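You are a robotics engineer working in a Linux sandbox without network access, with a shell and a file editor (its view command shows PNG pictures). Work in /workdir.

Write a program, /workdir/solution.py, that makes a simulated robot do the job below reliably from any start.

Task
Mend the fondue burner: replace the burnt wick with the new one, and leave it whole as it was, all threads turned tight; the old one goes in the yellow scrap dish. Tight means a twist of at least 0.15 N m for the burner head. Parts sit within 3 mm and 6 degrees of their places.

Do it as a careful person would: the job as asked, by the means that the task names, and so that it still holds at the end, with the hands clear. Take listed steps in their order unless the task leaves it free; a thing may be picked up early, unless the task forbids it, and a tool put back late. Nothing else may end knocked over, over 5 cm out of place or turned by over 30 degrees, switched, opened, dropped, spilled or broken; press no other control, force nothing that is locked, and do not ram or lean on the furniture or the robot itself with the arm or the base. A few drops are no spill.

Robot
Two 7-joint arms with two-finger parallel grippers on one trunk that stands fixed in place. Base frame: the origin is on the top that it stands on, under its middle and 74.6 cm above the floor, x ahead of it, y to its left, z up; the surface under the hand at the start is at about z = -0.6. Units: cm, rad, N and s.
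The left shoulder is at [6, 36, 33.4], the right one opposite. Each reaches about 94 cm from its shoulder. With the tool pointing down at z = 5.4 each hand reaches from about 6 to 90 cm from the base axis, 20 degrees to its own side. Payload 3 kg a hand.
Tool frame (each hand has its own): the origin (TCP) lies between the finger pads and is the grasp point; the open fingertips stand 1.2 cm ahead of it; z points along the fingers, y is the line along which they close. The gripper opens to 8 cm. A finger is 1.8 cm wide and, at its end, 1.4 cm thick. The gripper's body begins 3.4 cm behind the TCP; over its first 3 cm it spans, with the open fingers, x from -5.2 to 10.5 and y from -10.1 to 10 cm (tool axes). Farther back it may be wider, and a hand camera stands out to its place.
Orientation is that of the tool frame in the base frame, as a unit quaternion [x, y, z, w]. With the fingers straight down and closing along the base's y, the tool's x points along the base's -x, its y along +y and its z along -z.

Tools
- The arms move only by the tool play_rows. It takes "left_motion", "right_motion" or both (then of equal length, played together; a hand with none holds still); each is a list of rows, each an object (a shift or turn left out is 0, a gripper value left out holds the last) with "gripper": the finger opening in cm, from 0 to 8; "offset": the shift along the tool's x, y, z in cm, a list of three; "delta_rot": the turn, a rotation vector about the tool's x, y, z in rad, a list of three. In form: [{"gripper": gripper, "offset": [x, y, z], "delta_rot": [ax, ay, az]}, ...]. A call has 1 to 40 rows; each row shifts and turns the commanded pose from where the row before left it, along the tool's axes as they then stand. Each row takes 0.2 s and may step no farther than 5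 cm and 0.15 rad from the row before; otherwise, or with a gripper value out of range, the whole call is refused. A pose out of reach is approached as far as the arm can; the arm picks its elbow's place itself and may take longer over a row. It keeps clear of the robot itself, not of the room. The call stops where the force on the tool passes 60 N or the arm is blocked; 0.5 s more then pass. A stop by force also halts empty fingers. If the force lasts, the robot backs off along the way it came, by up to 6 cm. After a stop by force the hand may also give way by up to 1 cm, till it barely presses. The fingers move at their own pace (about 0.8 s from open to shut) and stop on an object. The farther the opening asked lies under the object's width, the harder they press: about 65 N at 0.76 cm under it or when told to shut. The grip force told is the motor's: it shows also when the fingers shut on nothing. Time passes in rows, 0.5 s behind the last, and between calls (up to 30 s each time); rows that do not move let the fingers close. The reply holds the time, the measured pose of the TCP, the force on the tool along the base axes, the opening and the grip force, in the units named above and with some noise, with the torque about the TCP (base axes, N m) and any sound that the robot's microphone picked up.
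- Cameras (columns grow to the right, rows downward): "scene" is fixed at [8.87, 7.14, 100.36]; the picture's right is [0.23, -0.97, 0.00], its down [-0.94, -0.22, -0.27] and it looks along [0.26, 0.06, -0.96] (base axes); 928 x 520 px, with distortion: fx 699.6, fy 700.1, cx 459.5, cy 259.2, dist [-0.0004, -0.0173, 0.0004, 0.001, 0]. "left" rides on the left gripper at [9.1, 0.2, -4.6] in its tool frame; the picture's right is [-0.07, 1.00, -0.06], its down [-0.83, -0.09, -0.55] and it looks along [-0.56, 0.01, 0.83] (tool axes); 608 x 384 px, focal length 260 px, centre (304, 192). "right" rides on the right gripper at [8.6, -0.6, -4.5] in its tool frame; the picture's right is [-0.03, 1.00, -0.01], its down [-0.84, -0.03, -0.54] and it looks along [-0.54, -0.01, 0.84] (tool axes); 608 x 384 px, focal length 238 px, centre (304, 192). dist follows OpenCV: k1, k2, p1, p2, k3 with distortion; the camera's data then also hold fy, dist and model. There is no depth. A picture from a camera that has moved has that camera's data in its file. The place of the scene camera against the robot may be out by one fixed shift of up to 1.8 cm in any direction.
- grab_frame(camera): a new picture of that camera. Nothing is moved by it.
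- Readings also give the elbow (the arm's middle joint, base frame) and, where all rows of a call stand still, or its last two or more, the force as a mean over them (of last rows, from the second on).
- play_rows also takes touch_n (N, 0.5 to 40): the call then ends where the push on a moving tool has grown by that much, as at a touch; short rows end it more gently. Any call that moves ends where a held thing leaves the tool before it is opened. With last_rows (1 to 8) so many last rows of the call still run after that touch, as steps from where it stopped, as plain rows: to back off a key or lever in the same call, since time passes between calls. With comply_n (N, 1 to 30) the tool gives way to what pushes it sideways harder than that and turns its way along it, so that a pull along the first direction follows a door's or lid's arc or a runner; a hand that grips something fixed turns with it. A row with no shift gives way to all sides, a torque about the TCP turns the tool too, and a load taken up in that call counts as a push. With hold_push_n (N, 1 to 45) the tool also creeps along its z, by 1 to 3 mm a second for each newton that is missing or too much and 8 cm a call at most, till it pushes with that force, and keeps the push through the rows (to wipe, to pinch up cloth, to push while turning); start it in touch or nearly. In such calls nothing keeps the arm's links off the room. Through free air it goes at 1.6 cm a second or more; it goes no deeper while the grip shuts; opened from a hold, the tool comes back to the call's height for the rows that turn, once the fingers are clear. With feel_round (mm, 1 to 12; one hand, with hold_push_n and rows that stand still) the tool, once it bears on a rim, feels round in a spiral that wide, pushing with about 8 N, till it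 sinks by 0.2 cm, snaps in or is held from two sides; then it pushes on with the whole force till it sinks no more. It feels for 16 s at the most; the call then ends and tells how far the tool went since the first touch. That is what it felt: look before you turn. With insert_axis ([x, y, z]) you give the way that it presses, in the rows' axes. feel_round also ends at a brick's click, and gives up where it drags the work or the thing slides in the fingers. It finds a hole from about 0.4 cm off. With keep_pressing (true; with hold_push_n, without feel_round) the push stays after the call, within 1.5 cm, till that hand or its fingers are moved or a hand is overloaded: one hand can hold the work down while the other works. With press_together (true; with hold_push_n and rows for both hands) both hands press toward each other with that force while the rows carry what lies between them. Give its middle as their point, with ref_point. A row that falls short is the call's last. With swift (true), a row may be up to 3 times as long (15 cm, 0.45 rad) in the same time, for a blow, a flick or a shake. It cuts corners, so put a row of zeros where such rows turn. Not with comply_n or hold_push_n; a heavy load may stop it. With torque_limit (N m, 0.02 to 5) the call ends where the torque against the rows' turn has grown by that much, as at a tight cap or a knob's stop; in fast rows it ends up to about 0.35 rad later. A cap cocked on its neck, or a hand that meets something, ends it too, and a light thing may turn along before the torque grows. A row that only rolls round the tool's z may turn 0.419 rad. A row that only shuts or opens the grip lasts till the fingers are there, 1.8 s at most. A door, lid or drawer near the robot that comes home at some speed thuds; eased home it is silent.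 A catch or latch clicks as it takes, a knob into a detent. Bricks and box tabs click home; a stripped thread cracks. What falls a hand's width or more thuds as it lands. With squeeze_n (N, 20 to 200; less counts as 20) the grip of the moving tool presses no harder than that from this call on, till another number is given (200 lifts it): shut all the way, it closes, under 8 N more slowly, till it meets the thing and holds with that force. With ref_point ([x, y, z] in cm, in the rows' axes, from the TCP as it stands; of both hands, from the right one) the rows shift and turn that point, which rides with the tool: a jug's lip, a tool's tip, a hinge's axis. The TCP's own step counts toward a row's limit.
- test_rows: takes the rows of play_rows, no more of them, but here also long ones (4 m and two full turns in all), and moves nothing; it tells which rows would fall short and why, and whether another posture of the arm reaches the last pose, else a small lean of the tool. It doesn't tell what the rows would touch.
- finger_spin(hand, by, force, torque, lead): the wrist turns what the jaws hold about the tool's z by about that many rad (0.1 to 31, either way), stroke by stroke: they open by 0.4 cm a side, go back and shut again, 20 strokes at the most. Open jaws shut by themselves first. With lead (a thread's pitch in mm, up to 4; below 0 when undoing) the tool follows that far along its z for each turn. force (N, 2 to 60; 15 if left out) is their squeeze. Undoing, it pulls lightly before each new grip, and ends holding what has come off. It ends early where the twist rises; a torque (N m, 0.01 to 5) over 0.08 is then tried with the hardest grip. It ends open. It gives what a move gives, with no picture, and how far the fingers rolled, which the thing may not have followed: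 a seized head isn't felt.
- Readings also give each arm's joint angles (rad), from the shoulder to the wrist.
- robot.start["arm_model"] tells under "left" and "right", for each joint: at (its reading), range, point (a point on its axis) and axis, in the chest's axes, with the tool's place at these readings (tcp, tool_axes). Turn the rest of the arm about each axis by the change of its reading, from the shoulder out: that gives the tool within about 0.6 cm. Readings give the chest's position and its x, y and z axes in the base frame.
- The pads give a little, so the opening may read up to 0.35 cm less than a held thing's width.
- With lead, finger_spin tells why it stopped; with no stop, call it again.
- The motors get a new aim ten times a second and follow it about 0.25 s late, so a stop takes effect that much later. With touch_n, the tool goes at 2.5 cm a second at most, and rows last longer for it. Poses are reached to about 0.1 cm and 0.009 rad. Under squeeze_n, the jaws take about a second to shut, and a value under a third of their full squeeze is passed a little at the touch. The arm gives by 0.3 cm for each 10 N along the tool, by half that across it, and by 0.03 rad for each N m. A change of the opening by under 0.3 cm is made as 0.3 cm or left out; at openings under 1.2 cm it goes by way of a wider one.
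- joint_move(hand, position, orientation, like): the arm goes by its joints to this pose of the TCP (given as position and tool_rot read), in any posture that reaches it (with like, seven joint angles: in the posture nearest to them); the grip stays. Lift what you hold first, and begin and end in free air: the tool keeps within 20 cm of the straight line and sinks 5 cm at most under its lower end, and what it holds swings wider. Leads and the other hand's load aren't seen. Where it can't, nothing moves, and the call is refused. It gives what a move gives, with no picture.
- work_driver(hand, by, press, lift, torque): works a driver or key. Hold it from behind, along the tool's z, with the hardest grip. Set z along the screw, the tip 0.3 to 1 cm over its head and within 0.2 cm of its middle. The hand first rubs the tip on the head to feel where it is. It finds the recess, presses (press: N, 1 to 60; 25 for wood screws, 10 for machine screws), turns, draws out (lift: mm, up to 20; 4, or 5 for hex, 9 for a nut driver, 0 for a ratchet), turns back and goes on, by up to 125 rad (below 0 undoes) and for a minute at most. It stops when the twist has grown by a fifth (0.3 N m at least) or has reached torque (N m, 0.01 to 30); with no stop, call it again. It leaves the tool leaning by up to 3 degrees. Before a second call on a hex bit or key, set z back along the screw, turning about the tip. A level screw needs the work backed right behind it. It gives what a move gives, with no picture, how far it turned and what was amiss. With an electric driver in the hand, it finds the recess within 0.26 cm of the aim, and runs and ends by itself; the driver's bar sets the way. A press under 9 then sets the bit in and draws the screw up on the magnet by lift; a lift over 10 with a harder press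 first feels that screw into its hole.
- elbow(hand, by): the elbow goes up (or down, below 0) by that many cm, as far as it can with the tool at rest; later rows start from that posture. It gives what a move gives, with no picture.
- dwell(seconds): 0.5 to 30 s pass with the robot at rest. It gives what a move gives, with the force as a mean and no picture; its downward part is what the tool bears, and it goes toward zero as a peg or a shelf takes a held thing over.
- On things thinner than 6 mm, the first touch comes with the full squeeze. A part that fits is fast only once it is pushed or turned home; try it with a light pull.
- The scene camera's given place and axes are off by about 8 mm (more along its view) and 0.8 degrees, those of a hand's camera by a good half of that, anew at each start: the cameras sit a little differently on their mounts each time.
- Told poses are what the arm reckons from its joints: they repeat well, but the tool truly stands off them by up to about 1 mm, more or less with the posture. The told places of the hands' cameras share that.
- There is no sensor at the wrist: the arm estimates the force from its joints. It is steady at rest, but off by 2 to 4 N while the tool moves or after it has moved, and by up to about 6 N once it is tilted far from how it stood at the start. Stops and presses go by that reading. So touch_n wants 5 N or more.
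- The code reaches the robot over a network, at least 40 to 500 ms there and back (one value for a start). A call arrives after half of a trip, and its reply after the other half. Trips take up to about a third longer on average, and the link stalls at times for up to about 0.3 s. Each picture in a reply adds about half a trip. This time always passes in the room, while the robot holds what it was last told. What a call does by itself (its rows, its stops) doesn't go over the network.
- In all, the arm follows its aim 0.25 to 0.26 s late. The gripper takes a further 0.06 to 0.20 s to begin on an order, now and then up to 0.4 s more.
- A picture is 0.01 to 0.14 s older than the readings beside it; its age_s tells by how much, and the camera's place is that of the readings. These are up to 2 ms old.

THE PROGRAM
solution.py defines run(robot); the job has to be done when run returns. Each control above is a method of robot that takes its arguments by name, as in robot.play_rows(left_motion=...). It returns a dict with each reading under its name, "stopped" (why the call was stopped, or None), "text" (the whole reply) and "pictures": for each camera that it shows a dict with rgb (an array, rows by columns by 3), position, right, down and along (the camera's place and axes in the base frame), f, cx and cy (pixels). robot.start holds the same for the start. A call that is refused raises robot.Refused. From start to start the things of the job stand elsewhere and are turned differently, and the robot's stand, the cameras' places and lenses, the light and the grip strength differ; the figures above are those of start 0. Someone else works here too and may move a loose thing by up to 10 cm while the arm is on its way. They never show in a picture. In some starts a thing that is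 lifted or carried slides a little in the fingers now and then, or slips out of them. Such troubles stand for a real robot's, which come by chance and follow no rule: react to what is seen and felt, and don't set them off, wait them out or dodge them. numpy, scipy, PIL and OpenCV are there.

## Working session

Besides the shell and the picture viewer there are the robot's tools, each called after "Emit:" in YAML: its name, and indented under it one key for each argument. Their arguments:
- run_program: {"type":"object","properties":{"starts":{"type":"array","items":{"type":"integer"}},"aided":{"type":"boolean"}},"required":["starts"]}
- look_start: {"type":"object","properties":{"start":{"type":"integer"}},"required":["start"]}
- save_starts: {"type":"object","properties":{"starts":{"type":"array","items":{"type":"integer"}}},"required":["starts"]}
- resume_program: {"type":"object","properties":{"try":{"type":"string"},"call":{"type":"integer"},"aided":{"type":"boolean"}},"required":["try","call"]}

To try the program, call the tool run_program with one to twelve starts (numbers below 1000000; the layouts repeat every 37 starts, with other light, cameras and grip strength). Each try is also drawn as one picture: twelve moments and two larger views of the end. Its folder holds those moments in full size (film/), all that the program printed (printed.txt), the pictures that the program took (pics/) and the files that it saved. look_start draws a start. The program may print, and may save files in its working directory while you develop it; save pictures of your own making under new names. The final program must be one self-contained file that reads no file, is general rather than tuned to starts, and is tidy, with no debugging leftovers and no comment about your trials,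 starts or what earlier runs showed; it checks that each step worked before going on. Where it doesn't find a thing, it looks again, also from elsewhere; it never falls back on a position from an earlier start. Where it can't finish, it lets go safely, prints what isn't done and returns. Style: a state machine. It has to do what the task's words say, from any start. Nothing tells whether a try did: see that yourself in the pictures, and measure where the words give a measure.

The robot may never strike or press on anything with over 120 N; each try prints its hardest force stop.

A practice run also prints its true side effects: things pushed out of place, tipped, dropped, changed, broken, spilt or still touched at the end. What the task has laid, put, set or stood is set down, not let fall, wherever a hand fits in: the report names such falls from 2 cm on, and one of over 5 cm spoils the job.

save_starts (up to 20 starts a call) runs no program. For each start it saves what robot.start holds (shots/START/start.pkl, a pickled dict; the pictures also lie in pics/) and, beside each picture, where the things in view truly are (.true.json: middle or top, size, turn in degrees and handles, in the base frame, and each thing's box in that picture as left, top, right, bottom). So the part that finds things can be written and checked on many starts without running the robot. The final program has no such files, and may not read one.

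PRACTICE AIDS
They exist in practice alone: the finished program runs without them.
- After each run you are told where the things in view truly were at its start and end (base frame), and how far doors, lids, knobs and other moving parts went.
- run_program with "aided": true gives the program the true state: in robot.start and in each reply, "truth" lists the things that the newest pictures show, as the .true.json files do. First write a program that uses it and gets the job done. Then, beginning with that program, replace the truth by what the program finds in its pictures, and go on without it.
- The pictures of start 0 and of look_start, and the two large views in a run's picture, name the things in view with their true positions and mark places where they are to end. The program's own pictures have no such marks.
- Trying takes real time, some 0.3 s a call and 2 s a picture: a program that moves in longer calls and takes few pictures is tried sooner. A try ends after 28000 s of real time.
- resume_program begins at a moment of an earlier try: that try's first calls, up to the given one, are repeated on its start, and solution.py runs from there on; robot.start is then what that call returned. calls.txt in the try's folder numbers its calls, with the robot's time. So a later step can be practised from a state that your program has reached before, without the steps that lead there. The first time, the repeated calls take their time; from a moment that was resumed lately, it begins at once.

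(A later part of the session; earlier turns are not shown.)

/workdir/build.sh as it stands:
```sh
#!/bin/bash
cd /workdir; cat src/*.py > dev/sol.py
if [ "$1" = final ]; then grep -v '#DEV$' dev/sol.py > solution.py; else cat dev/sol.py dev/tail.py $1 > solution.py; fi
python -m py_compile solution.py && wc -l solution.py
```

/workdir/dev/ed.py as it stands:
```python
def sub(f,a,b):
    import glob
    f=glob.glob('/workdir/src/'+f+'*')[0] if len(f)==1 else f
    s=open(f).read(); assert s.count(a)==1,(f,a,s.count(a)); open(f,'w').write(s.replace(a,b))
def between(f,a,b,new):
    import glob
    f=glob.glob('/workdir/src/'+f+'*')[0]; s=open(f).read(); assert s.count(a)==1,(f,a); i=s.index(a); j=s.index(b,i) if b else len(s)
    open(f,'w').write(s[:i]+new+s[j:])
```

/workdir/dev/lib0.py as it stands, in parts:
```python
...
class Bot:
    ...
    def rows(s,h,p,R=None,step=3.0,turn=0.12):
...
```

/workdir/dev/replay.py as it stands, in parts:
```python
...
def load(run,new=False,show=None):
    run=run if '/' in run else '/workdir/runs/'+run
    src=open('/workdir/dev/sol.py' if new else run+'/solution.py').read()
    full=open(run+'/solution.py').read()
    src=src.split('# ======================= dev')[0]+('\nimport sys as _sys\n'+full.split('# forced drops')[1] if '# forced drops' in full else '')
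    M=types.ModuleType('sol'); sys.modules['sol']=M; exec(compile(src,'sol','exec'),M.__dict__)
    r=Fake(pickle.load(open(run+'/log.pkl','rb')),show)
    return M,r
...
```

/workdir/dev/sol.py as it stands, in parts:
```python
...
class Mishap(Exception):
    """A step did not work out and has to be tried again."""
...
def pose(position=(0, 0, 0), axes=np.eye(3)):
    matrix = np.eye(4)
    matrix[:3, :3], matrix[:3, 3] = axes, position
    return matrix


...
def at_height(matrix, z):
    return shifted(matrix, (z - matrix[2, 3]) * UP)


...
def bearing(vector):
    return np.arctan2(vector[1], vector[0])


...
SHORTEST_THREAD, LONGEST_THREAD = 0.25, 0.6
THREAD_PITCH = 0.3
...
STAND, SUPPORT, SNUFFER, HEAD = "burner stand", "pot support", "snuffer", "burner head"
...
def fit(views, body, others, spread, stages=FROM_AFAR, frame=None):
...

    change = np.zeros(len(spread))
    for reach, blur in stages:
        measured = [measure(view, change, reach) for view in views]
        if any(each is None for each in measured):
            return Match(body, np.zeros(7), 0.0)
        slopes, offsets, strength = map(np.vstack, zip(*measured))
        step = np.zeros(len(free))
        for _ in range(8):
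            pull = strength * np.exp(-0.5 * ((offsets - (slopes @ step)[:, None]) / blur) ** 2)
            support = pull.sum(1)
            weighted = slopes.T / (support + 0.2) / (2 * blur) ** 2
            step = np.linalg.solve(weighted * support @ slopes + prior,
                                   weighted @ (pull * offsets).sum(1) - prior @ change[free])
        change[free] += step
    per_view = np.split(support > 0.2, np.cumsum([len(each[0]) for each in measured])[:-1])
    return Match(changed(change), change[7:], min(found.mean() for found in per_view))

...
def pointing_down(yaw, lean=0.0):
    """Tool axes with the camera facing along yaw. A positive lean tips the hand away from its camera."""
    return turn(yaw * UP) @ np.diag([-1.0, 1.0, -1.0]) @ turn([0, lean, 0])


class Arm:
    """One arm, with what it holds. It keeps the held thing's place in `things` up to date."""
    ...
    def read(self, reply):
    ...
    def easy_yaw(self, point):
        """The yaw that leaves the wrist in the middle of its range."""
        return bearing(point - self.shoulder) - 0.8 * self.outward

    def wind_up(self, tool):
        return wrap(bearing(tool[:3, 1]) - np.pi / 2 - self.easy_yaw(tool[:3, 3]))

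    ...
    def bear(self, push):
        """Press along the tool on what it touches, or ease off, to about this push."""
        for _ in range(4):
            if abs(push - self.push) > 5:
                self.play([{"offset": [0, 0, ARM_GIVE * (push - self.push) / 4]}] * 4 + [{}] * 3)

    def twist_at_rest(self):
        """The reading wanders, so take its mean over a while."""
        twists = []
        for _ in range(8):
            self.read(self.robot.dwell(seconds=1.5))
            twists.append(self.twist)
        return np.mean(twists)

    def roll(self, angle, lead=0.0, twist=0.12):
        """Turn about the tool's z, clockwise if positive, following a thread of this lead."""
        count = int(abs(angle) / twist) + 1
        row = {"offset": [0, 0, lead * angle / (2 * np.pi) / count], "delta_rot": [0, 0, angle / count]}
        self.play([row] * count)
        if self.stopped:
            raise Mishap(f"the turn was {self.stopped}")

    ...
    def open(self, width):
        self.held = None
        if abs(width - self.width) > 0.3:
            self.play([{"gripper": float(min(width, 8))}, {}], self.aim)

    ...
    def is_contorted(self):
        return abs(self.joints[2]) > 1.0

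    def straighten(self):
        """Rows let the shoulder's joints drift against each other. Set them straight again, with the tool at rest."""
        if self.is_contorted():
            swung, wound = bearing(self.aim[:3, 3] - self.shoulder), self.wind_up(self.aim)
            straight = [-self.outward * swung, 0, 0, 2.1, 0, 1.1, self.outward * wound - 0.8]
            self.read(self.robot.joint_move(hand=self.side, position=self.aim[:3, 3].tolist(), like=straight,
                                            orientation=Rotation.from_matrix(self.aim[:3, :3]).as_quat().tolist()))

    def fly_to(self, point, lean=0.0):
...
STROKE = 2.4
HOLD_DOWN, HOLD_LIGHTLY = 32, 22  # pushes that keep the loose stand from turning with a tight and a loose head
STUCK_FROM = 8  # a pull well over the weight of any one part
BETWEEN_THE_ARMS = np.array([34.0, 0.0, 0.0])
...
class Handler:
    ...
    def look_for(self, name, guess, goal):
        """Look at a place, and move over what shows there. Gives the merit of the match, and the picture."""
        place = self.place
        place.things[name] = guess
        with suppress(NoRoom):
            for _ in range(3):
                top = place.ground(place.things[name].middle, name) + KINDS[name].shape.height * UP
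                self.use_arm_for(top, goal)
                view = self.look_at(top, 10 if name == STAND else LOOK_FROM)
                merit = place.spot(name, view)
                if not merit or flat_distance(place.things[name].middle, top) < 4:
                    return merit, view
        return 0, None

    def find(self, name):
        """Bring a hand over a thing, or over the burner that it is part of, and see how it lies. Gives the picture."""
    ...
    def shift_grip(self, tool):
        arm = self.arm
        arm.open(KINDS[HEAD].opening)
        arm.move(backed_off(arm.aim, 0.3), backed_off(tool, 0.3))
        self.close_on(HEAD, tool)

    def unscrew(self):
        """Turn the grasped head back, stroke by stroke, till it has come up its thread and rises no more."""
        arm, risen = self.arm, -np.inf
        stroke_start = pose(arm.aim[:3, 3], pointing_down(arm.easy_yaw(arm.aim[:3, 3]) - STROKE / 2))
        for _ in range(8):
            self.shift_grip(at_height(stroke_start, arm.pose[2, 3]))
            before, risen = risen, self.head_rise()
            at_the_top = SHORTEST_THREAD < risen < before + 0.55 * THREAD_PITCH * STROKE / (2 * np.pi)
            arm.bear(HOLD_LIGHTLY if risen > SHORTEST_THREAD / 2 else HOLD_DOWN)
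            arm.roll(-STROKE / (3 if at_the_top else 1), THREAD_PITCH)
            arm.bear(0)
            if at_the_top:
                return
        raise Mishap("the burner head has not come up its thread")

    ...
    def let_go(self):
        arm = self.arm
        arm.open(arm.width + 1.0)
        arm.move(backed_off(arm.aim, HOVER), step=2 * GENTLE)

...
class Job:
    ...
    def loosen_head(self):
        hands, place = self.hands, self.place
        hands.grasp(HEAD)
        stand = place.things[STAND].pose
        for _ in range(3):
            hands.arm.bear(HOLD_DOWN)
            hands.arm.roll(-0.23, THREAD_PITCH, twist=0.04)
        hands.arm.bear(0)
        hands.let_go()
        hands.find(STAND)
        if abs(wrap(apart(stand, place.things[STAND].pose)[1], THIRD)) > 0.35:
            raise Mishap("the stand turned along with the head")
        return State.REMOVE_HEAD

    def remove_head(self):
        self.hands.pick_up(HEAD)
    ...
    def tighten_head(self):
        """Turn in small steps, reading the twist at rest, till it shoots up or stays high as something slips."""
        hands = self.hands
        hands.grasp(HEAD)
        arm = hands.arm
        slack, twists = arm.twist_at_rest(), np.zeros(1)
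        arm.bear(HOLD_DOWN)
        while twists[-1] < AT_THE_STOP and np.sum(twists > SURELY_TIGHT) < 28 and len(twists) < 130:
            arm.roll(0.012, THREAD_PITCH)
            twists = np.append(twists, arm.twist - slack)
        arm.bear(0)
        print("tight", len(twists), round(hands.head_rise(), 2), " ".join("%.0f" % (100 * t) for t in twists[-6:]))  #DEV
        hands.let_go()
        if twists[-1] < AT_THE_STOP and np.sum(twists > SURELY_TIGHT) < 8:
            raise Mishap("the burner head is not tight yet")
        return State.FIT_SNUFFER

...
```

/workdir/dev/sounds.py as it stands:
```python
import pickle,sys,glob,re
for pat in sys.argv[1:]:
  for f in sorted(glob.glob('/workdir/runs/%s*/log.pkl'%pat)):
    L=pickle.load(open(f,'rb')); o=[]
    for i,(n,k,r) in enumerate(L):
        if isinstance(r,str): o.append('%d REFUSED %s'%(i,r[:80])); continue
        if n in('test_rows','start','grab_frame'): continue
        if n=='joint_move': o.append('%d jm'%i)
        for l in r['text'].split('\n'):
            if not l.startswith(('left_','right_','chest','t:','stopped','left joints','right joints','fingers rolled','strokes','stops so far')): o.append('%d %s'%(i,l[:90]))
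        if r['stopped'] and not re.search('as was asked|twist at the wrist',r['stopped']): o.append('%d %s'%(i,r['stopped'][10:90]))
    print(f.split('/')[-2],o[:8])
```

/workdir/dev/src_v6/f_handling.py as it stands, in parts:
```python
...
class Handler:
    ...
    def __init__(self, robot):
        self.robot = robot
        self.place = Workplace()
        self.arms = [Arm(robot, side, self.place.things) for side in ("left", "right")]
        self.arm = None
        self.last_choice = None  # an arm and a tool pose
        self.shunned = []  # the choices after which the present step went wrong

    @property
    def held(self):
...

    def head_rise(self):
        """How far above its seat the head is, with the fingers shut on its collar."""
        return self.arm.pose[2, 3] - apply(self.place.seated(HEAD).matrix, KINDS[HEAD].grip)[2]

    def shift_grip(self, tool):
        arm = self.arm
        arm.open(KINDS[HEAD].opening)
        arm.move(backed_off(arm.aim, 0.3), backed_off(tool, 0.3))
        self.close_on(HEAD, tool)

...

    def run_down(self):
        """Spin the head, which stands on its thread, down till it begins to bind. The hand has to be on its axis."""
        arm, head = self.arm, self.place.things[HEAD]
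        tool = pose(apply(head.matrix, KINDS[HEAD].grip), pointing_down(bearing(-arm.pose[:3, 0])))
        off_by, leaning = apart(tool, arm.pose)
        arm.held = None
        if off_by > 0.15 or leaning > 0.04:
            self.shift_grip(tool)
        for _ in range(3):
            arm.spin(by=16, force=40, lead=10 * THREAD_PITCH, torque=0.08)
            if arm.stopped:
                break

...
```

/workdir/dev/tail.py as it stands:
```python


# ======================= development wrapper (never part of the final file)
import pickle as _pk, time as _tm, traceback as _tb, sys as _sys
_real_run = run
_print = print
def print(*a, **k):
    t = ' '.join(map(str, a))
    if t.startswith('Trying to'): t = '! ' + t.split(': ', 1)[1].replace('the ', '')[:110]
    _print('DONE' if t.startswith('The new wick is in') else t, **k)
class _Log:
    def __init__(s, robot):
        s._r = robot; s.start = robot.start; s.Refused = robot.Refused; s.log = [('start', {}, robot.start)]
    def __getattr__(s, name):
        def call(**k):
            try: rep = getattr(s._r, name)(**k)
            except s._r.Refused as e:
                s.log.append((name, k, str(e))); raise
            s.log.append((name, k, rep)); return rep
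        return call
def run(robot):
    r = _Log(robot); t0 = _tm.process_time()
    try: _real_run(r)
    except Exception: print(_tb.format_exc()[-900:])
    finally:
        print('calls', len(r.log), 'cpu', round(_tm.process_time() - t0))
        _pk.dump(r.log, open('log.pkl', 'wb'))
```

```bash
cd /workdir && sed -n 108,118p runs/052_start141/calls.txt; cat > dev/exp_loosen.py <<'EOF'

def _real_run(robot):
    arm = Arm(robot, "left", {})
    def show(tag):
        r = robot.grab_frame(camera="left")
        t = {t['name']: t for t in r.get('truth') or []}
        print(tag, 'hand %.0f' % np.degrees(bearing(arm.pose[:3, 0])), 'push %.0f twist %.2f' % (arm.push, arm.twist), arm.pose[:3, 3].round(2),
              *['%s %s' % (n[7:], t[n]['yaw']) for n in ('burner head', 'burner stand') if n in t], arm.stopped[:60])
    show('start')
    for push in (32, 32, 40, 40, 47, 47, 47, 52, 52):
        arm.bear(push)
        for _ in range(2):
            arm.roll(-0.08, THREAD_PITCH, twist=0.04)
            show(push)
    arm.bear(0)
    show('end')
EOF
./build.sh dev/exp_loosen.py
```

```text
108 225.9 s test_rows
109 227.6 s play_rows
110 230.1 s play_rows
111 232.9 s play_rows
112 234.1 s play_rows
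113 235.4 s play_rows
114 237.5 s play_rows
115 239.8 s play_rows
116 241.9 s play_rows
117 243.8 s play_rows
118 245.7 s play_rows
1876 solution.py
```

Emit:
resume_program:
  try: "052_start141"
  call: 113
  aided: true

```text
start 141: the program ran to its end; ended at 292 s after 50 calls; force stops 0; side effects: fb head is still touched; picture: runs/053_start141/film.png
truly, at the start (base frame, cm): new wick middle [18.0, 21.9, 0.8], turned 67.0 degrees; snuffer middle [35.5, 5.6, 7.5], turned -84.0 degrees; pot support middle [36.7, 5.7, 9.9], turned -84.0 degrees; burner head middle [35.5, 5.6, 5.0], turned -84.0 degrees; yellow scrap dish top [35.2, 28.5, 0.9], turned -84.0 degrees; fondue burner leaflet middle [62.7, 20.4, 12.6], turned -84.0 degrees; burner stand middle [35.5, 5.6, 5.4], turned -84.0 degrees; green work board middle [35.5, 5.6, -0.1], turned -84.0 degrees; scrap dish middle [35.2, 28.5, 1.5], turned 96.0 degrees
truly, at the end (base frame, cm): new wick middle [18.0, 21.9, 0.8], turned 67.0 degrees; snuffer middle [26.5, -5.6, 1.9], turned -69.0 degrees; pot support middle [35.9, -16.8, 1.1], turned -90.0 degrees; burner head middle [35.8, 5.4, 5.0], turned -16.0 degrees; burnt wick middle [35.7, 5.4, 3.9], turned -78.0 degrees; burner stand middle [35.8, 5.4, 5.4], turned -78.0 degrees; green work board middle [35.5, 5.6, -0.1], turned -84.0 degrees; fondue burner leaflet middle [62.7, 20.4, 12.6], turned -84.0 degrees
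start hand 65 push 1 twist -0.11 [35.62  5.71  7.46] head -84.0 stand -84.0 
32 hand 69 push 28 twist -0.38 [35.67  5.59  7.42] head -83.0 stand -83.0 
32 hand 73 push 28 twist -0.51 [35.67  5.58  7.37] head -83.0 stand -83.0 
32 hand 78 push 28 twist -0.58 [35.7   5.56  7.36] head -82.0 stand -82.0 
32 hand 82 push 28 twist -0.60 [35.78  5.45  7.34] head -78.0 stand -78.0 
40 hand 87 push 35 twist -0.77 [35.78  5.48  7.34] head -75.0 stand -78.0 
40 hand 91 push 35 twist -0.99 [35.77  5.5   7.35] head -72.0 stand -78.0 
40 hand 96 push 42 twist -0.70 [35.75  5.5   7.35] head -68.0 stand -78.0 
40 hand 101 push 41 twist -0.59 [35.74  5.5   7.35] head -63.0 stand -78.0 
47 hand 105 push 44 twist -0.54 [35.73  5.49  7.35] head -58.0 stand -78.0 
47 hand 111 push 43 twist -0.26 [35.71  5.48  7.35] head -53.0 stand -78.0 
47 hand 115 push 42 twist -0.01 [35.69  5.48  7.36] head -49.0 stand -78.0 
47 hand 120 push 43 twist -0.20 [35.68  5.47  7.36] head -44.0 stand -78.0 
47 hand 125 push 42 twist 0.04 [35.67  5.46  7.37] head -39.0 stand -78.0 
47 hand 129 push 42 twist -0.02 [35.66  5.45  7.37] head -35.0 stand -78.0 
52 hand 134 push 47 twist -0.25 [35.67  5.46  7.38] head -30.0 stand -78.0 
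52 hand 139 push 47 twist -0.22 [35.66  5.45  7.38] head -25.0 stand -78.0 
52 hand 143 push 45 twist 0.10 [35.66  5.44  7.39] head -21.0 stand -78.0 
52 hand 148 push 48 twist -0.16 [35.65  5.43  7.39] head -16.0 stand -78.0 
end hand 148 push 1 twist -0.04 [35.63  5.52  7.41] head -16.0 stand -78.0 
calls 51 cpu 0
```

```bash
cd /workdir && grep -n "THREAD" src/b_things.py; cat > dev/elbows.py <<'EOF'
import pickle,glob,numpy as np,sys
def lat(r,h):
    s=np.array([6,36 if h=='left' else -36]); d=np.array(r[h+'_position'][:2])-s; d/=np.linalg.norm(d); e=np.array(r[h+'_elbow'][:2])-s
    return (d[0]*e[1]-d[1]*e[0])*(1 if h=='left' else -1)
if __name__=='__main__':
  for f in sorted(sum([glob.glob(f'runs/{p}_*/log.pkl') for p in sys.argv[1:]],[])):
    L=pickle.load(open(f,'rb')); R=[r for n,k,r in L if isinstance(r,dict) and 'left_elbow' in r]
    s=f[5:-8]+' jm %d'%sum(n=='joint_move' for n,k,r in L)
    for h in('left','right'):
        a=np.array([lat(r,h) for r in R]); z=np.array([r[h+'_elbow'][2] for r in R])
        s+=' | %s lat %.0f..%.0f end %.0f zmin %.0f'%(h[0],a.min(),a.max(),a[-1],z.min())
    print(s)
EOF
python dev/elbows.py 040 049 052; python - <<'EOF'
import pickle,sys
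sys.path.insert(0,'/workdir/dev')
from elbows import lat
L=pickle.load(open('/workdir/runs/052_start141/log.pkl','rb'))
last=None
for i,(n,k,r) in enumerate(L):
    if isinstance(r,dict) and 'left_elbow' in r and (i<62 or 335<i<360) and ('left_motion' in k or k.get('hand')=='left') and n!='test_rows':
        print(i,n,r['left_position'],r['left_joint angles'],r['left_elbow'],round(lat(r,'left')))
EOF
```

```text
10:SHORTEST_THREAD, LONGEST_THREAD = 0.25, 0.6
11:THREAD_PITCH = 0.3
040_start105 jm 0 | l lat -13..16 end -5 zmin 46 | r lat -3..11 end 7 zmin 54
040_start109 jm 0 | l lat -11..12 end -5 zmin 48 | r lat -5..7 end 5 zmin 52
040_start114 jm 0 | l lat -5..12 end 4 zmin 50 | r lat -6..22 end 20 zmin 48
040_start115 jm 0 | l lat -18..12 end -4 zmin 46 | r lat -10..11 end -1 zmin 47
040_start116 jm 1 | l lat -15..11 end 3 zmin 46 | r lat -3..10 end 7 zmin 55
040_start117 jm 1 | l lat -18..14 end 9 zmin 48 | r lat -5..10 end 6 zmin 52
040_start118 jm 1 | l lat -8..17 end 0 zmin 46 | r lat -16..14 end 14 zmin 52
040_start119 jm 0 | l lat -7..8 end 5 zmin 49 | r lat -2..11 end 9 zmin 45
040_start120 jm 0 | l lat -11..11 end 0 zmin 49 | r lat -4..15 end 12 zmin 52
040_start121 jm 0 | l lat -13..10 end 1 zmin 55 | r lat -4..19 end 11 zmin 47
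040_start122 jm 0 | l lat -6..21 end 21 zmin 52 | r lat -3..11 end 10 zmin 45
040_start123 jm 0 | l lat 0..3 end 3 zmin 64 | r lat -2..14 end 6 zmin 46
049_start124 jm 0 | l lat 0..7 end 7 zmin 64 | r lat -6..20 end 20 zmin 48
049_start125 jm 1 | l lat -17..9 end 5 zmin 47 | r lat -4..9 end 7 zmin 56
049_start126 jm 0 | l lat -10..10 end -4 zmin 47 | r lat -4..9 end 5 zmin 52
049_start127 jm 0 | l lat -2..11 end 2 zmin 51 | r lat -8..2 end 1 zmin 57
049_start128 jm 0 | l lat 0..3 end 3 zmin 64 | r lat -5..13 end 8 zmin 50
049_start129 jm 1 | l lat -9..16 end 2 zmin 54 | r lat -3..11 end 11 zmin 52
049_start130 jm 0 | l lat -2..9 end 2 zmin 51 | r lat -4..6 end 5 zmin 57
049_start131 jm 0 | l lat -2..11 end -0 zmin 53 | r lat -2..8 end 6 zmin 53
049_start132 jm 0 | l lat -7..10 end -1 zmin 44 | r lat -3..20 end 19 zmin 54
049_start133 jm 0 | l lat -6..13 end 9 zmin 53 | r lat -2..16 end 13 zmin 49
049_start134 jm 0 | l lat -16..12 end -10 zmin 49 | r lat -2..14 end 14 zmin 53
049_start135 jm 0 | l lat -19..16 end -7 zmin 47 | r lat -3..8 end 5 zmin 45
052_start141 jm 0 | l lat -6..27 end 27 zmin 51 | r lat -8..11 end -8 zmin 53
1 play_rows [47.47, 47.55, 44.04] [-0.257, -0.41, -0.012, 2.215, -0.005, 1.335, -0.265] [1.09, 34.79, 65.71] 0
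2 play_rows [38.42, 55.84, 44.07] [-0.297, -0.579, -0.201, 2.339, -0.108, 1.377, -0.693] [-4.59, 34.51, 64.3] 4
35 play_rows [38.45, 55.84, 44.03] [-0.297, -0.579, -0.201, 2.339, -0.11, 1.377, -0.691] [-4.51, 34.5, 64.3] 4
36 play_rows [35.55, 5.58, 43.91] [0.368, -0.463, 0.358, 2.232, 0.161, 1.351, -0.946] [-1.71, 35.9, 65.09] -6
37 play_rows [35.36, -1.77, 29.35] [0.367, -0.03, 0.604, 2.168, -0.169, 1.25, -0.557] [9.82, 29.51, 65.19] -1
39 play_rows [41.14, 4.6, 23.65] [0.236, 0.045, 0.449, 2.243, 0.133, 1.127, 0.417] [13.8, 30.52, 64.6] 1
41 play_rows [37.22, 2.52, 16.92] [0.319, 0.159, 0.529, 2.311, -0.182, 0.997, -0.124] [16.1, 28.29, 63.5] 2
43 play_rows [35.57, 5.69, 17.57] [0.332, -0.103, 0.476, 2.644, 0.091, 0.59, -1.672] [8.59, 31.1, 65.6] -2
45 play_rows [35.58, 5.73, 23.52] [0.417, -0.248, 0.387, 2.601, 0.127, 0.773, -2.295] [4.41, 33.3, 65.89] -3
48 play_rows [35.56, 5.7, 20.04] [0.386, -0.166, 0.426, 2.628, 0.105, 0.668, -2.068] [6.82, 32.01, 65.8] -2
51 play_rows [35.56, 5.7, 20.05] [0.386, -0.166, 0.426, 2.628, 0.105, 0.668, -2.068] [6.82, 32.01, 65.8] -2
52 play_rows [34.45, 3.21, 14.78] [0.337, 0.012, 0.518, 2.616, -0.012, 0.517, -1.134] [11.8, 29.59, 64.9] 0
55 play_rows [34.45, 3.21, 14.78] [0.337, 0.012, 0.518, 2.616, -0.012, 0.517, -1.136] [11.8, 29.59, 64.9] 0
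56 play_rows [34.43, 3.18, 12.06] [0.34, 0.103, 0.497, 2.616, -0.113, 0.44, -1.061] [14.49, 28.8, 64.09] 2
57 play_rows [34.46, 3.17, 10.87] [0.349, 0.141, 0.478, 2.613, -0.164, 0.408, -1.026] [15.69, 28.41, 63.6] 2
58 play_rows [34.46, 3.17, 10.87] [0.349, 0.141, 0.478, 2.615, -0.162, 0.408, -1.028] [15.69, 28.41, 63.6] 2
59 play_rows [34.43, 3.21, 11.2] [0.344, 0.131, 0.485, 2.616, -0.143, 0.415, -1.042] [15.41, 28.59, 63.8] 2
60 play_rows [34.47, 3.19, 11.74] [0.34, 0.113, 0.494, 2.616, -0.122, 0.429, -1.058] [14.91, 28.7, 64.0] 2
61 play_rows [34.46, 3.18, 12.22] [0.337, 0.098, 0.501, 2.618, -0.101, 0.442, -1.072] [14.4, 28.9, 64.2] 2
336 play_rows [35.58, 5.69, 7.47] [0.925, 0.211, -0.112, 2.639, 0.084, 0.297, -2.053] [15.5, 24.8, 62.62] -1
337 play_rows [35.58, 5.7, 7.46] [0.923, 0.211, -0.11, 2.639, 0.082, 0.297, -2.059] [15.59, 24.9, 62.59] -1
338 play_rows [35.58, 5.69, 7.46] [0.922, 0.211, -0.108, 2.639, 0.082, 0.297, -2.058] [15.59, 24.9, 62.59] -1
339 play_rows [35.58, 5.69, 7.46] [0.922, 0.213, -0.108, 2.639, 0.082, 0.295, -2.058] [15.59, 24.9, 62.59] -1
340 play_rows [35.59, 5.69, 7.46] [0.92, 0.213, -0.106, 2.639, 0.084, 0.295, -2.059] [15.59, 24.9, 62.59] -1
341 play_rows [35.83, 5.44, 7.42] [1.44, 0.269, -0.555, 2.613, 0.443, 0.325, 0.061] [12.29, 21.49, 62.02] -6
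342 play_rows [35.79, 5.49, 7.42] [1.443, 0.267, -0.559, 2.615, 0.445, 0.326, 0.075] [12.31, 21.59, 62.01] -6
343 play_rows [35.75, 5.53, 7.43] [1.445, 0.267, -0.56, 2.616, 0.443, 0.326, 0.08] [12.22, 21.62, 62.0] -6
344 play_rows [35.69, 5.61, 7.35] [1.44, 0.265, -0.555, 2.616, 0.449, 0.333, 0.073] [12.31, 21.61, 62.09] -6
345 play_rows [35.62, 5.7, 10.47] [1.518, 0.152, -0.674, 2.642, 0.257, 0.398, 0.213] [11.7, 25.1, 63.71] -4
346 play_rows [35.63, 5.62, 43.89] [1.499, -0.52, -0.569, 2.224, -0.272, 1.381, 0.649] [9.69, 46.02, 64.29] 10
347 play_rows [37.94, 55.94, 43.94] [0.819, -1.143, -0.841, 2.281, -0.764, 1.761, -0.038] [-7.62, 59.48, 51.51] 27
348 play_rows [38.51, 55.81, 44.0] [0.831, -1.131, -0.848, 2.271, -0.764, 1.756, -0.044] [-7.11, 59.61, 51.8] 27
```

```bash
cd /workdir && cat dev/ed.py && python - <<'EOF'
import sys; sys.path.insert(0,'dev')
from ed import *
sub('e','''        if self.is_contorted():
            swung, wound = bearing(self.aim[:3, 3] - self.shoulder), self.wind_up(self.aim)
            straight = [-self.outward * swung, 0, 0, 2.1, 0, 1.1, self.outward * wound - 0.8]
            self.read(self.robot.joint_move(hand=self.side, position=self.aim[:3, 3].tolist(), like=straight,
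                                            orientation=Rotation.from_matrix(self.aim[:3, :3]).as_quat().tolist()))
''','''        point, orientation = self.aim[:3, 3], Rotation.from_matrix(self.aim[:3, :3]).as_quat()
        swung, wound = bearing(point - self.shoulder), self.wind_up(self.aim)
        straight = [-self.outward * swung, 0, 0, 2.1, 0, 1.1, self.outward * wound - 0.8]
        elbow_out = self.joints[0] > straight[0] + 0.65
        if elbow_out or self.is_contorted():
            with suppress(self.robot.Refused):
                self.read(self.robot.joint_move(hand=self.side, position=point.tolist(),
                                                orientation=orientation.tolist(), like=straight))
''')
sub('f','''HOLD_DOWN, HOLD_LIGHTLY = 32, 22  # pushes that keep the loose stand from turning with a tight and a loose head
''','''HOLD_LIGHTLY, HOLD_DOWN, HOLD_HARD = 22, 32, 50  # pushes that keep the loose stand from turning with the head
RUNS_FREELY = 0.35  # N m; a free thread reads less than this
''')
sub('f','''    def unscrew(self):
''','''    def loosen(self, push):
        """Turn the grasped head back in short steps, pressing harder while it resists. Tells whether it gave."""
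        arm, easy_steps = self.arm, 0
        slack = arm.twist_at_rest()
        for _ in range(14):
            if easy_steps < 4:
                arm.bear(push)
                arm.roll(-0.15, THREAD_PITCH, twist=0.04)
                easy_steps += 1
                if slack - arm.twist > RUNS_FREELY:
                    easy_steps, push = 1, min(push + 8, HOLD_HARD)
        arm.bear(0)
        return easy_steps > 1

    def unscrew(self):
''')
sub('f','''            at_the_top = SHORTEST_THREAD < risen < before + 0.55 * THREAD_PITCH * STROKE / (2 * np.pi)
            arm.bear(HOLD_LIGHTLY if risen > SHORTEST_THREAD / 2 else HOLD_DOWN)
            arm.roll(-STROKE / (3 if at_the_top else 1), THREAD_PITCH)
            arm.bear(0)
            if at_the_top:
                return
''','''            stalled = risen < before + 0.55 * THREAD_PITCH * STROKE / (2 * np.pi)
            if stalled and risen < SHORTEST_THREAD:
                self.loosen(HOLD_HARD)
                risen = -np.inf
                continue
            arm.bear(HOLD_LIGHTLY if risen > SHORTEST_THREAD / 2 else HOLD_DOWN)
            arm.roll(-STROKE / (3 if stalled else 1), THREAD_PITCH)
            arm.bear(0)
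            if stalled:
                return
''')
sub('g','''        for _ in range(3):
            hands.arm.bear(HOLD_DOWN)
            hands.arm.roll(-0.23, THREAD_PITCH, twist=0.04)
        hands.arm.bear(0)
        hands.let_go()
        hands.find(STAND)
''','''        gave = hands.loosen(HOLD_HARD if hands.shunned else (HOLD_DOWN + HOLD_HARD) / 2)
        hands.let_go()
        hands.find(STAND)
''')
sub('g','''            raise Mishap("the stand turned along with the head")
''','''            raise Mishap("the stand turned along with the head")
        if not gave:
            raise Mishap("the burner head is still tight")
''')
EOF
python - <<'EOF'
import pickle,glob,numpy as np
n=0
for f in sorted(glob.glob('/workdir/runs/04[09]*/log.pkl')+glob.glob('/workdir/runs/052*/log.pkl')):
    L=pickle.load(open(f,'rb'))
    for nm,k,r in L:
        if nm=='joint_move' and isinstance(r,str): print(f,r)
    # heights at the start of each stroke
    zs=[]
    for i,(nm,k,r) in enumerate(L):
        if nm!='play_rows' or not isinstance(r,dict): continue
        h='left' if 'left_motion' in k else 'right'; rows=k[h+'_motion']
        if rows[0].get('gripper')==0: z=r[h+'_position'][2]
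        if len(rows)>1 and all(x==rows[0] for x in rows) and 'delta_rot' in rows[0] and rows[0]['delta_rot'][:2]==[0,0]:
            a=rows[0]['delta_rot'][2]*len(rows)
            if a<-0.2 and (not zs or a<-0.5): zs.append(z)
    print(f[14:-8],(np.array(zs[:9])-zs[0]).round(2))
EOF
```

```text
def sub(f,a,b):
    import glob
    f=glob.glob('/workdir/src/'+f+'*')[0] if len(f)==1 else f
    s=open(f).read(); assert s.count(a)==1,(f,a,s.count(a)); open(f,'w').write(s.replace(a,b))
def between(f,a,b,new):
    import glob
    f=glob.glob('/workdir/src/'+f+'*')[0]; s=open(f).read(); assert s.count(a)==1,(f,a); i=s.index(a); j=s.index(b,i) if b else len(s)
    open(f,'w').write(s[:i]+new+s[j:])
040_start105 [ 0.   -0.01  0.13  0.24  0.35  0.46  0.5 ]
040_start109 [0.   0.   0.14 0.24 0.34 0.36]
040_start114 [0.   0.07 0.16 0.28 0.37 0.45 0.47]
040_start115 [0.   0.02 0.14 0.26 0.37 0.48 0.52]
040_start116 [0.   0.02 0.14 0.25 0.35 0.46 0.43]
040_start117 [0.   0.04 0.15 0.28 0.36 0.46 0.53 0.53]
040_start118 [0.   0.04 0.12 0.22 0.39 0.49 0.43]
040_start119 [0.   0.05 0.16 0.27 0.36 0.48 0.54]
040_start120 [0.   0.07 0.18 0.29 0.4  0.55 0.6 ]
040_start121 [0.   0.02 0.14 0.25 0.34 0.41 0.38]
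040_start122 [0.   0.03 0.12 0.17 0.36 0.32]
040_start123 [0.   0.01 0.13 0.24 0.36 0.44 0.47]
049_start124 [0.   0.02 0.15 0.25 0.35 0.41]
049_start125 [0.   0.03 0.2  0.32 0.4  0.43]
049_start126 [0.   0.06 0.18 0.28 0.39 0.41]
049_start127 [0.   0.03 0.12 0.21 0.33 0.35]
049_start128 [0.   0.04 0.14 0.24 0.32 0.38]
049_start129 [0.   0.02 0.11 0.23 0.34 0.39]
049_start130 [0.   0.02 0.15 0.25 0.38 0.48 0.48]
049_start131 [0.   0.05 0.12 0.21 0.33 0.4  0.33 0.35 0.35]
049_start132 [0.   0.04 0.16 0.27 0.38 0.43]
049_start133 [0.   0.04 0.08 0.26 0.38 0.38]
049_start134 [0.   0.03 0.13 0.23 0.36 0.35]
049_start135 [0.   0.04 0.15 0.27 0.38 0.51 0.53]
052_start141 [0.   0.01 0.02 0.   0.   0.   0.01 0.01 0.  ]
```

```bash
cd /workdir && python - <<'EOF'
import sys; sys.path.insert(0,'dev')
from ed import *
between('f','    def loosen(self, push):','    def unscrew(self):','''    def loosen(self, push):
        """Turn the grasped head back in short steps, pressing harder if it resists. Tells whether it gave."""
        arm = self.arm
        slack, twists = arm.twist_at_rest(), []
        while len(twists) < 4 or (max(twists[-3:]) > RUNS_FREELY and len(twists) < 12):
            arm.bear(HOLD_HARD if max(twists, default=0) > RUNS_FREELY else push)
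            arm.roll(-0.15, THREAD_PITCH, twist=0.04)
            twists.append(slack - arm.twist)
        print("loosen", round(arm.push), " ".join("%.0f" % (100 * t) for t in twists))  #DEV
        arm.bear(0)
        return np.mean(twists[-3:]) < RUNS_FREELY

''')
sub('f','''        for _ in range(8):
            self.shift_grip(''','''        for _ in range(10):
            self.shift_grip(''')
sub('g','''(HOLD_HARD if hands.shunned else (HOLD_DOWN + HOLD_HARD) / 2)''','''(HOLD_HARD if hands.shunned else HOLD_DOWN)''')
EOF
./build.sh
```

```text
1879 solution.py
```

Emit:
run_program:
  starts: [141,111,131,122]

```text
start 141: the program ran to its end; ended at 917 s after 464 calls; force stops 0; side effects: none; picture: runs/054_start141/film.png
truly, at the start (base frame, cm): new wick middle [18.0, 21.9, 0.8], turned 67.0 degrees; snuffer middle [35.5, 5.6, 7.5], turned -84.0 degrees; pot support middle [36.7, 5.7, 9.9], turned -84.0 degrees; burner head middle [35.5, 5.6, 5.0], turned -84.0 degrees; yellow scrap dish top [35.2, 28.5, 0.9], turned -84.0 degrees; fondue burner leaflet middle [62.7, 20.4, 12.6], turned -84.0 degrees; burner stand middle [35.5, 5.6, 5.4], turned -84.0 degrees; green work board middle [35.5, 5.6, -0.1], turned -84.0 degrees; scrap dish middle [35.2, 28.5, 1.5], turned 96.0 degrees
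truly, at the end (base frame, cm): snuffer middle [35.9, 5.4, 7.5], turned -24.0 degrees; pot support middle [37.1, 5.6, 9.9], turned -84.0 degrees; burner head middle [36.0, 5.5, 5.0], turned -138.0 degrees; burnt wick middle [35.4, 28.3, 2.3], turned -70.0 degrees; yellow scrap dish top [35.2, 28.5, 0.9], turned -84.0 degrees
loosen 47 46 92 74 37 5 6 6
tight 36 -0.02 24 25 29 42 62 68
turned 0.01
DONE
calls 465 cpu 67

start 111: the program ran to its end; ended at 1000 s after 507 calls; force stops 0; side effects: none; picture: runs/054_start111/film.png
truly, at the start (base frame, cm): new wick middle [28.9, 20.5, 2.0], turned 20.0 degrees; snuffer middle [35.2, 0.4, 7.4], turned -93.0 degrees; pot support middle [36.3, 0.3, 9.6], turned -93.0 degrees; burner head middle [35.2, 0.4, 4.9], turned -93.0 degrees; yellow scrap dish top [40.8, 22.6, 1.0], turned -110.0 degrees; fondue burner leaflet middle [63.1, 10.9, 12.7], turned -96.0 degrees; scrap dish middle [40.8, 22.6, 1.6], turned 70.0 degrees; burner stand middle [35.2, 0.4, 5.3], turned -93.0 degrees; green work board middle [35.2, 0.4, 0.0], turned -93.0 degrees
truly, at the end (base frame, cm): snuffer middle [35.5, 0.3, 7.4], turned -132.0 degrees; pot support middle [36.7, 0.3, 9.6], turned -92.0 degrees; burner head middle [35.5, 0.3, 4.9], turned 170.0 degrees; burnt wick middle [41.0, 22.6, 2.4], turned -30.0 degrees; yellow scrap dish top [40.8, 22.6, 1.0], turned -110.0 degrees
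loosen 45 10 55 56 42 23 16 4
! burner head does not come free.
tight 36 -0.14 47 45 44 49 59 66
turned 0.02
DONE
calls 508 cpu 75

start 131: the program ran to its end; ended at 881 s after 471 calls; force stops 0; side effects: none; picture: runs/054_start131/film.png
truly, at the start (base frame, cm): new wick middle [61.2, -11.6, 1.2], turned -97.0 degrees; snuffer middle [39.1, -17.3, 7.8], turned 150.0 degrees; pot support middle [38.5, -18.3, 10.1], turned 150.0 degrees; burner head middle [39.1, -17.3, 5.4], turned 150.0 degrees; yellow scrap dish top [58.4, -32.1, 1.4], turned 158.0 degrees; fondue burner leaflet middle [35.6, -47.8, 13.1], turned 150.0 degrees; burner stand middle [39.1, -17.3, 5.8], turned 150.0 degrees; green work board middle [39.1, -17.3, 0.4], turned 150.0 degrees; scrap dish middle [58.4, -32.1, 2.0], turned -22.0 degrees
truly, at the end (base frame, cm): snuffer middle [39.2, -17.5, 7.8], turned 150.0 degrees; pot support middle [38.6, -18.4, 10.1], turned 151.0 degrees; burner head middle [39.2, -17.4, 5.4], turned -117.0 degrees; burnt wick middle [58.5, -32.1, 2.8], turned 150.0 degrees; yellow scrap dish top [58.4, -32.1, 1.4], turned 158.0 degrees; fondue burner leaflet middle [35.7, -47.8, 13.1], turned 149.0 degrees
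loosen 46 39 48 32 12 -11
tight 40 -0.16 34 50 53 57 61 69
turned 0.02
DONE
calls 472 cpu 72

start 122: the program ran to its end; ended at 1012 s after 492 calls; force stops 0; side effects: none; picture: runs/054_start122/film.png
truly, at the start (base frame, cm): new wick middle [23.8, 21.2, 1.8], turned 144.0 degrees; snuffer middle [32.4, 3.5, 7.0], turned -95.0 degrees; pot support middle [33.5, 3.4, 9.2], turned -95.0 degrees; burner head middle [32.4, 3.5, 4.7], turned -95.0 degrees; yellow scrap dish top [36.6, 29.5, 0.8], turned 59.0 degrees; fondue burner leaflet middle [62.2, 20.8, 12.6], turned -94.0 degrees; scrap dish middle [36.6, 29.5, 1.5], turned -121.0 degrees
truly, at the end (base frame, cm): snuffer middle [32.4, 3.5, 7.0], turned -55.0 degrees; pot support middle [33.5, 3.3, 9.2], turned -95.0 degrees; burner head middle [32.4, 3.5, 4.7], turned 70.0 degrees; burnt wick middle [36.6, 29.5, 2.2], turned -90.0 degrees; yellow scrap dish top [36.6, 29.5, 0.8], turned 59.0 degrees
loosen 49 0 50 39 24 12 -7
tight 49 0.15 31 51 32 53 59 68
turned 0.0
DONE
calls 493 cpu 75
```

```bash
cd /workdir && cat > dev/rises.py <<'EOF'
import pickle,glob,numpy as np,sys
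for f in sorted(sum([glob.glob(f'runs/{p}_*/log.pkl') for p in sys.argv[1:]],[])):
    L=pickle.load(open(f,'rb')); zs=[]; out=''
    for i,(nm,k,r) in enumerate(L):
        if nm!='play_rows' or not isinstance(r,dict): continue
        h='left' if 'left_motion' in k else 'right'; rows=k[h+'_motion']
        if rows[0].get('gripper')==0: z=r[h+'_position'][2]; new=True
        if len(rows)>1 and all(x==rows[0] for x in rows) and 'delta_rot' in rows[0] and rows[0]['delta_rot'][:2]==[0,0]:
            a=rows[0]['delta_rot'][2]*len(rows)
            if a<-0.1 and new: zs.append(z); new=False; out+=' %d:%.2f(%.1f)'%(i,z-zs[0],-a)
    print(f[5:-8],out)
EOF
python dev/rises.py 054; python dev/elbows.py 054; python dev/sounds.py 054; grep -h "^tight" runs/0{36,37,40,45,48,49}_*/printed.txt | awk '{print $3}' | sort -n | tr '\n' ' '
```

```text
054_start111  125:0.00(0.1) 165:0.06(2.4) 176:0.16(2.4) 187:0.32(2.4) 199:0.37(0.8) 233:0.41(2.4) 245:0.49(2.4) 256:0.48(0.8)
054_start122  124:0.00(0.1) 163:0.04(2.4) 174:0.14(2.4) 186:0.25(2.4) 198:0.35(2.4) 209:0.34(0.8)
054_start131  123:0.00(0.1) 164:0.02(2.4) 178:0.15(2.4) 191:0.23(2.4) 204:0.36(2.4) 217:0.42(0.8)
054_start141  124:0.00(0.1) 165:0.06(2.4) 176:0.18(2.4) 187:0.27(2.4) 198:0.37(2.4) 208:0.38(0.8)
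054_start111 jm 1 | l lat -6..8 end -0 zmin 47 | r lat -3..14 end -0 zmin 53
054_start122 jm 0 | l lat -16..11 end -5 zmin 48 | r lat -5..9 end 3 zmin 45
054_start131 jm 0 | l lat -3..12 end 1 zmin 52 | r lat -3..8 end 6 zmin 53
054_start141 jm 0 | l lat -6..8 end 4 zmin 51 | r lat -2..11 end 4 zmin 47
054_start111 ['442 jm']
054_start122 []
054_start131 []
054_start141 []
-0.19 -0.18 -0.14 -0.13 -0.13 -0.12 -0.12 -0.11 -0.11 -0.09 -0.08 -0.07 -0.07 -0.07 -0.07 -0.06 -0.06 -0.06 -0.05 -0.05 -0.03 -0.03 -0.03 -0.02 -0.02 -0.02 -0.02 -0.02 -0.02 -0.02 -0.02 -0.02 -0.01 -0.01 -0.0 -0.0 0.0 0.01 0.01 0.02 0.04 0.05 0.05 0.05 0.07 0.1 0.1 0.12 0.13 0.13 0.17 0.19 
```

```bash
cd /workdir && grep -n "head_rise" src/*.py; python - <<'EOF'
import sys; sys.path.insert(0,'dev')
from ed import *
between('f','    def head_rise(self):','    def shift_grip(self','')
sub('f','''        self.shunned = []  # the choices after which the present step went wrong
''','''        self.shunned = []  # the choices after which the present step went wrong
        self.collar_height = np.inf  # where the fingers held the head while it was tight
''')
sub('f','''        arm = self.arm
        slack, twists = arm.twist_at_rest(), []
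''','''        arm = self.arm
        self.collar_height = min(self.collar_height, arm.pose[2, 3])
        slack, twists = arm.twist_at_rest(), []
''')
between('f','    def unscrew(self):','    def run_down(self):','''    def unscrew(self):
        """Turn the grasped head back, stroke by stroke, till it has come up its thread and rises no more."""
        arm, risen = self.arm, -np.inf
        stroke_start = pose(arm.aim[:3, 3], pointing_down(arm.easy_yaw(arm.aim[:3, 3]) - STROKE / 2))
        for _ in range(10):
            self.shift_grip(at_height(stroke_start, arm.pose[2, 3]))
            before, risen = risen, arm.pose[2, 3] - self.collar_height
            if risen > before + 0.55 * THREAD_PITCH * STROKE / (2 * np.pi):
                self.turn_back(STROKE, HOLD_LIGHTLY if risen > SHORTEST_THREAD / 2 else HOLD_DOWN)
            elif risen > SHORTEST_THREAD:
                return self.turn_back(STROKE / 2, HOLD_LIGHTLY)
            elif self.loosen(HOLD_HARD):
                risen = -np.inf
            else:
                raise Mishap("the burner head does not come up its thread")

    def turn_back(self, angle, push):
        self.arm.bear(push)
        self.arm.roll(-angle, THREAD_PITCH)
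        self.arm.bear(0)

''')
sub('g','round(hands.head_rise(), 2)','round(arm.pose[2, 3] - hands.collar_height, 2)')
EOF
sed -i 's|self.turn_back(STROKE / 2, HOLD_LIGHTLY)|self.turn_back(STROKE / 3, HOLD_LIGHTLY)|' src/f_handling.py
./build.sh
```

```text
src/f_handling.py:377:    def head_rise(self):
src/f_handling.py:405:            before, risen = risen, self.head_rise()
src/g_machine.py:161:        print("tight", len(twists), round(hands.head_rise(), 2), " ".join("%.0f" % (100 * t) for t in twists[-6:]))  #DEV
1879 solution.py
```

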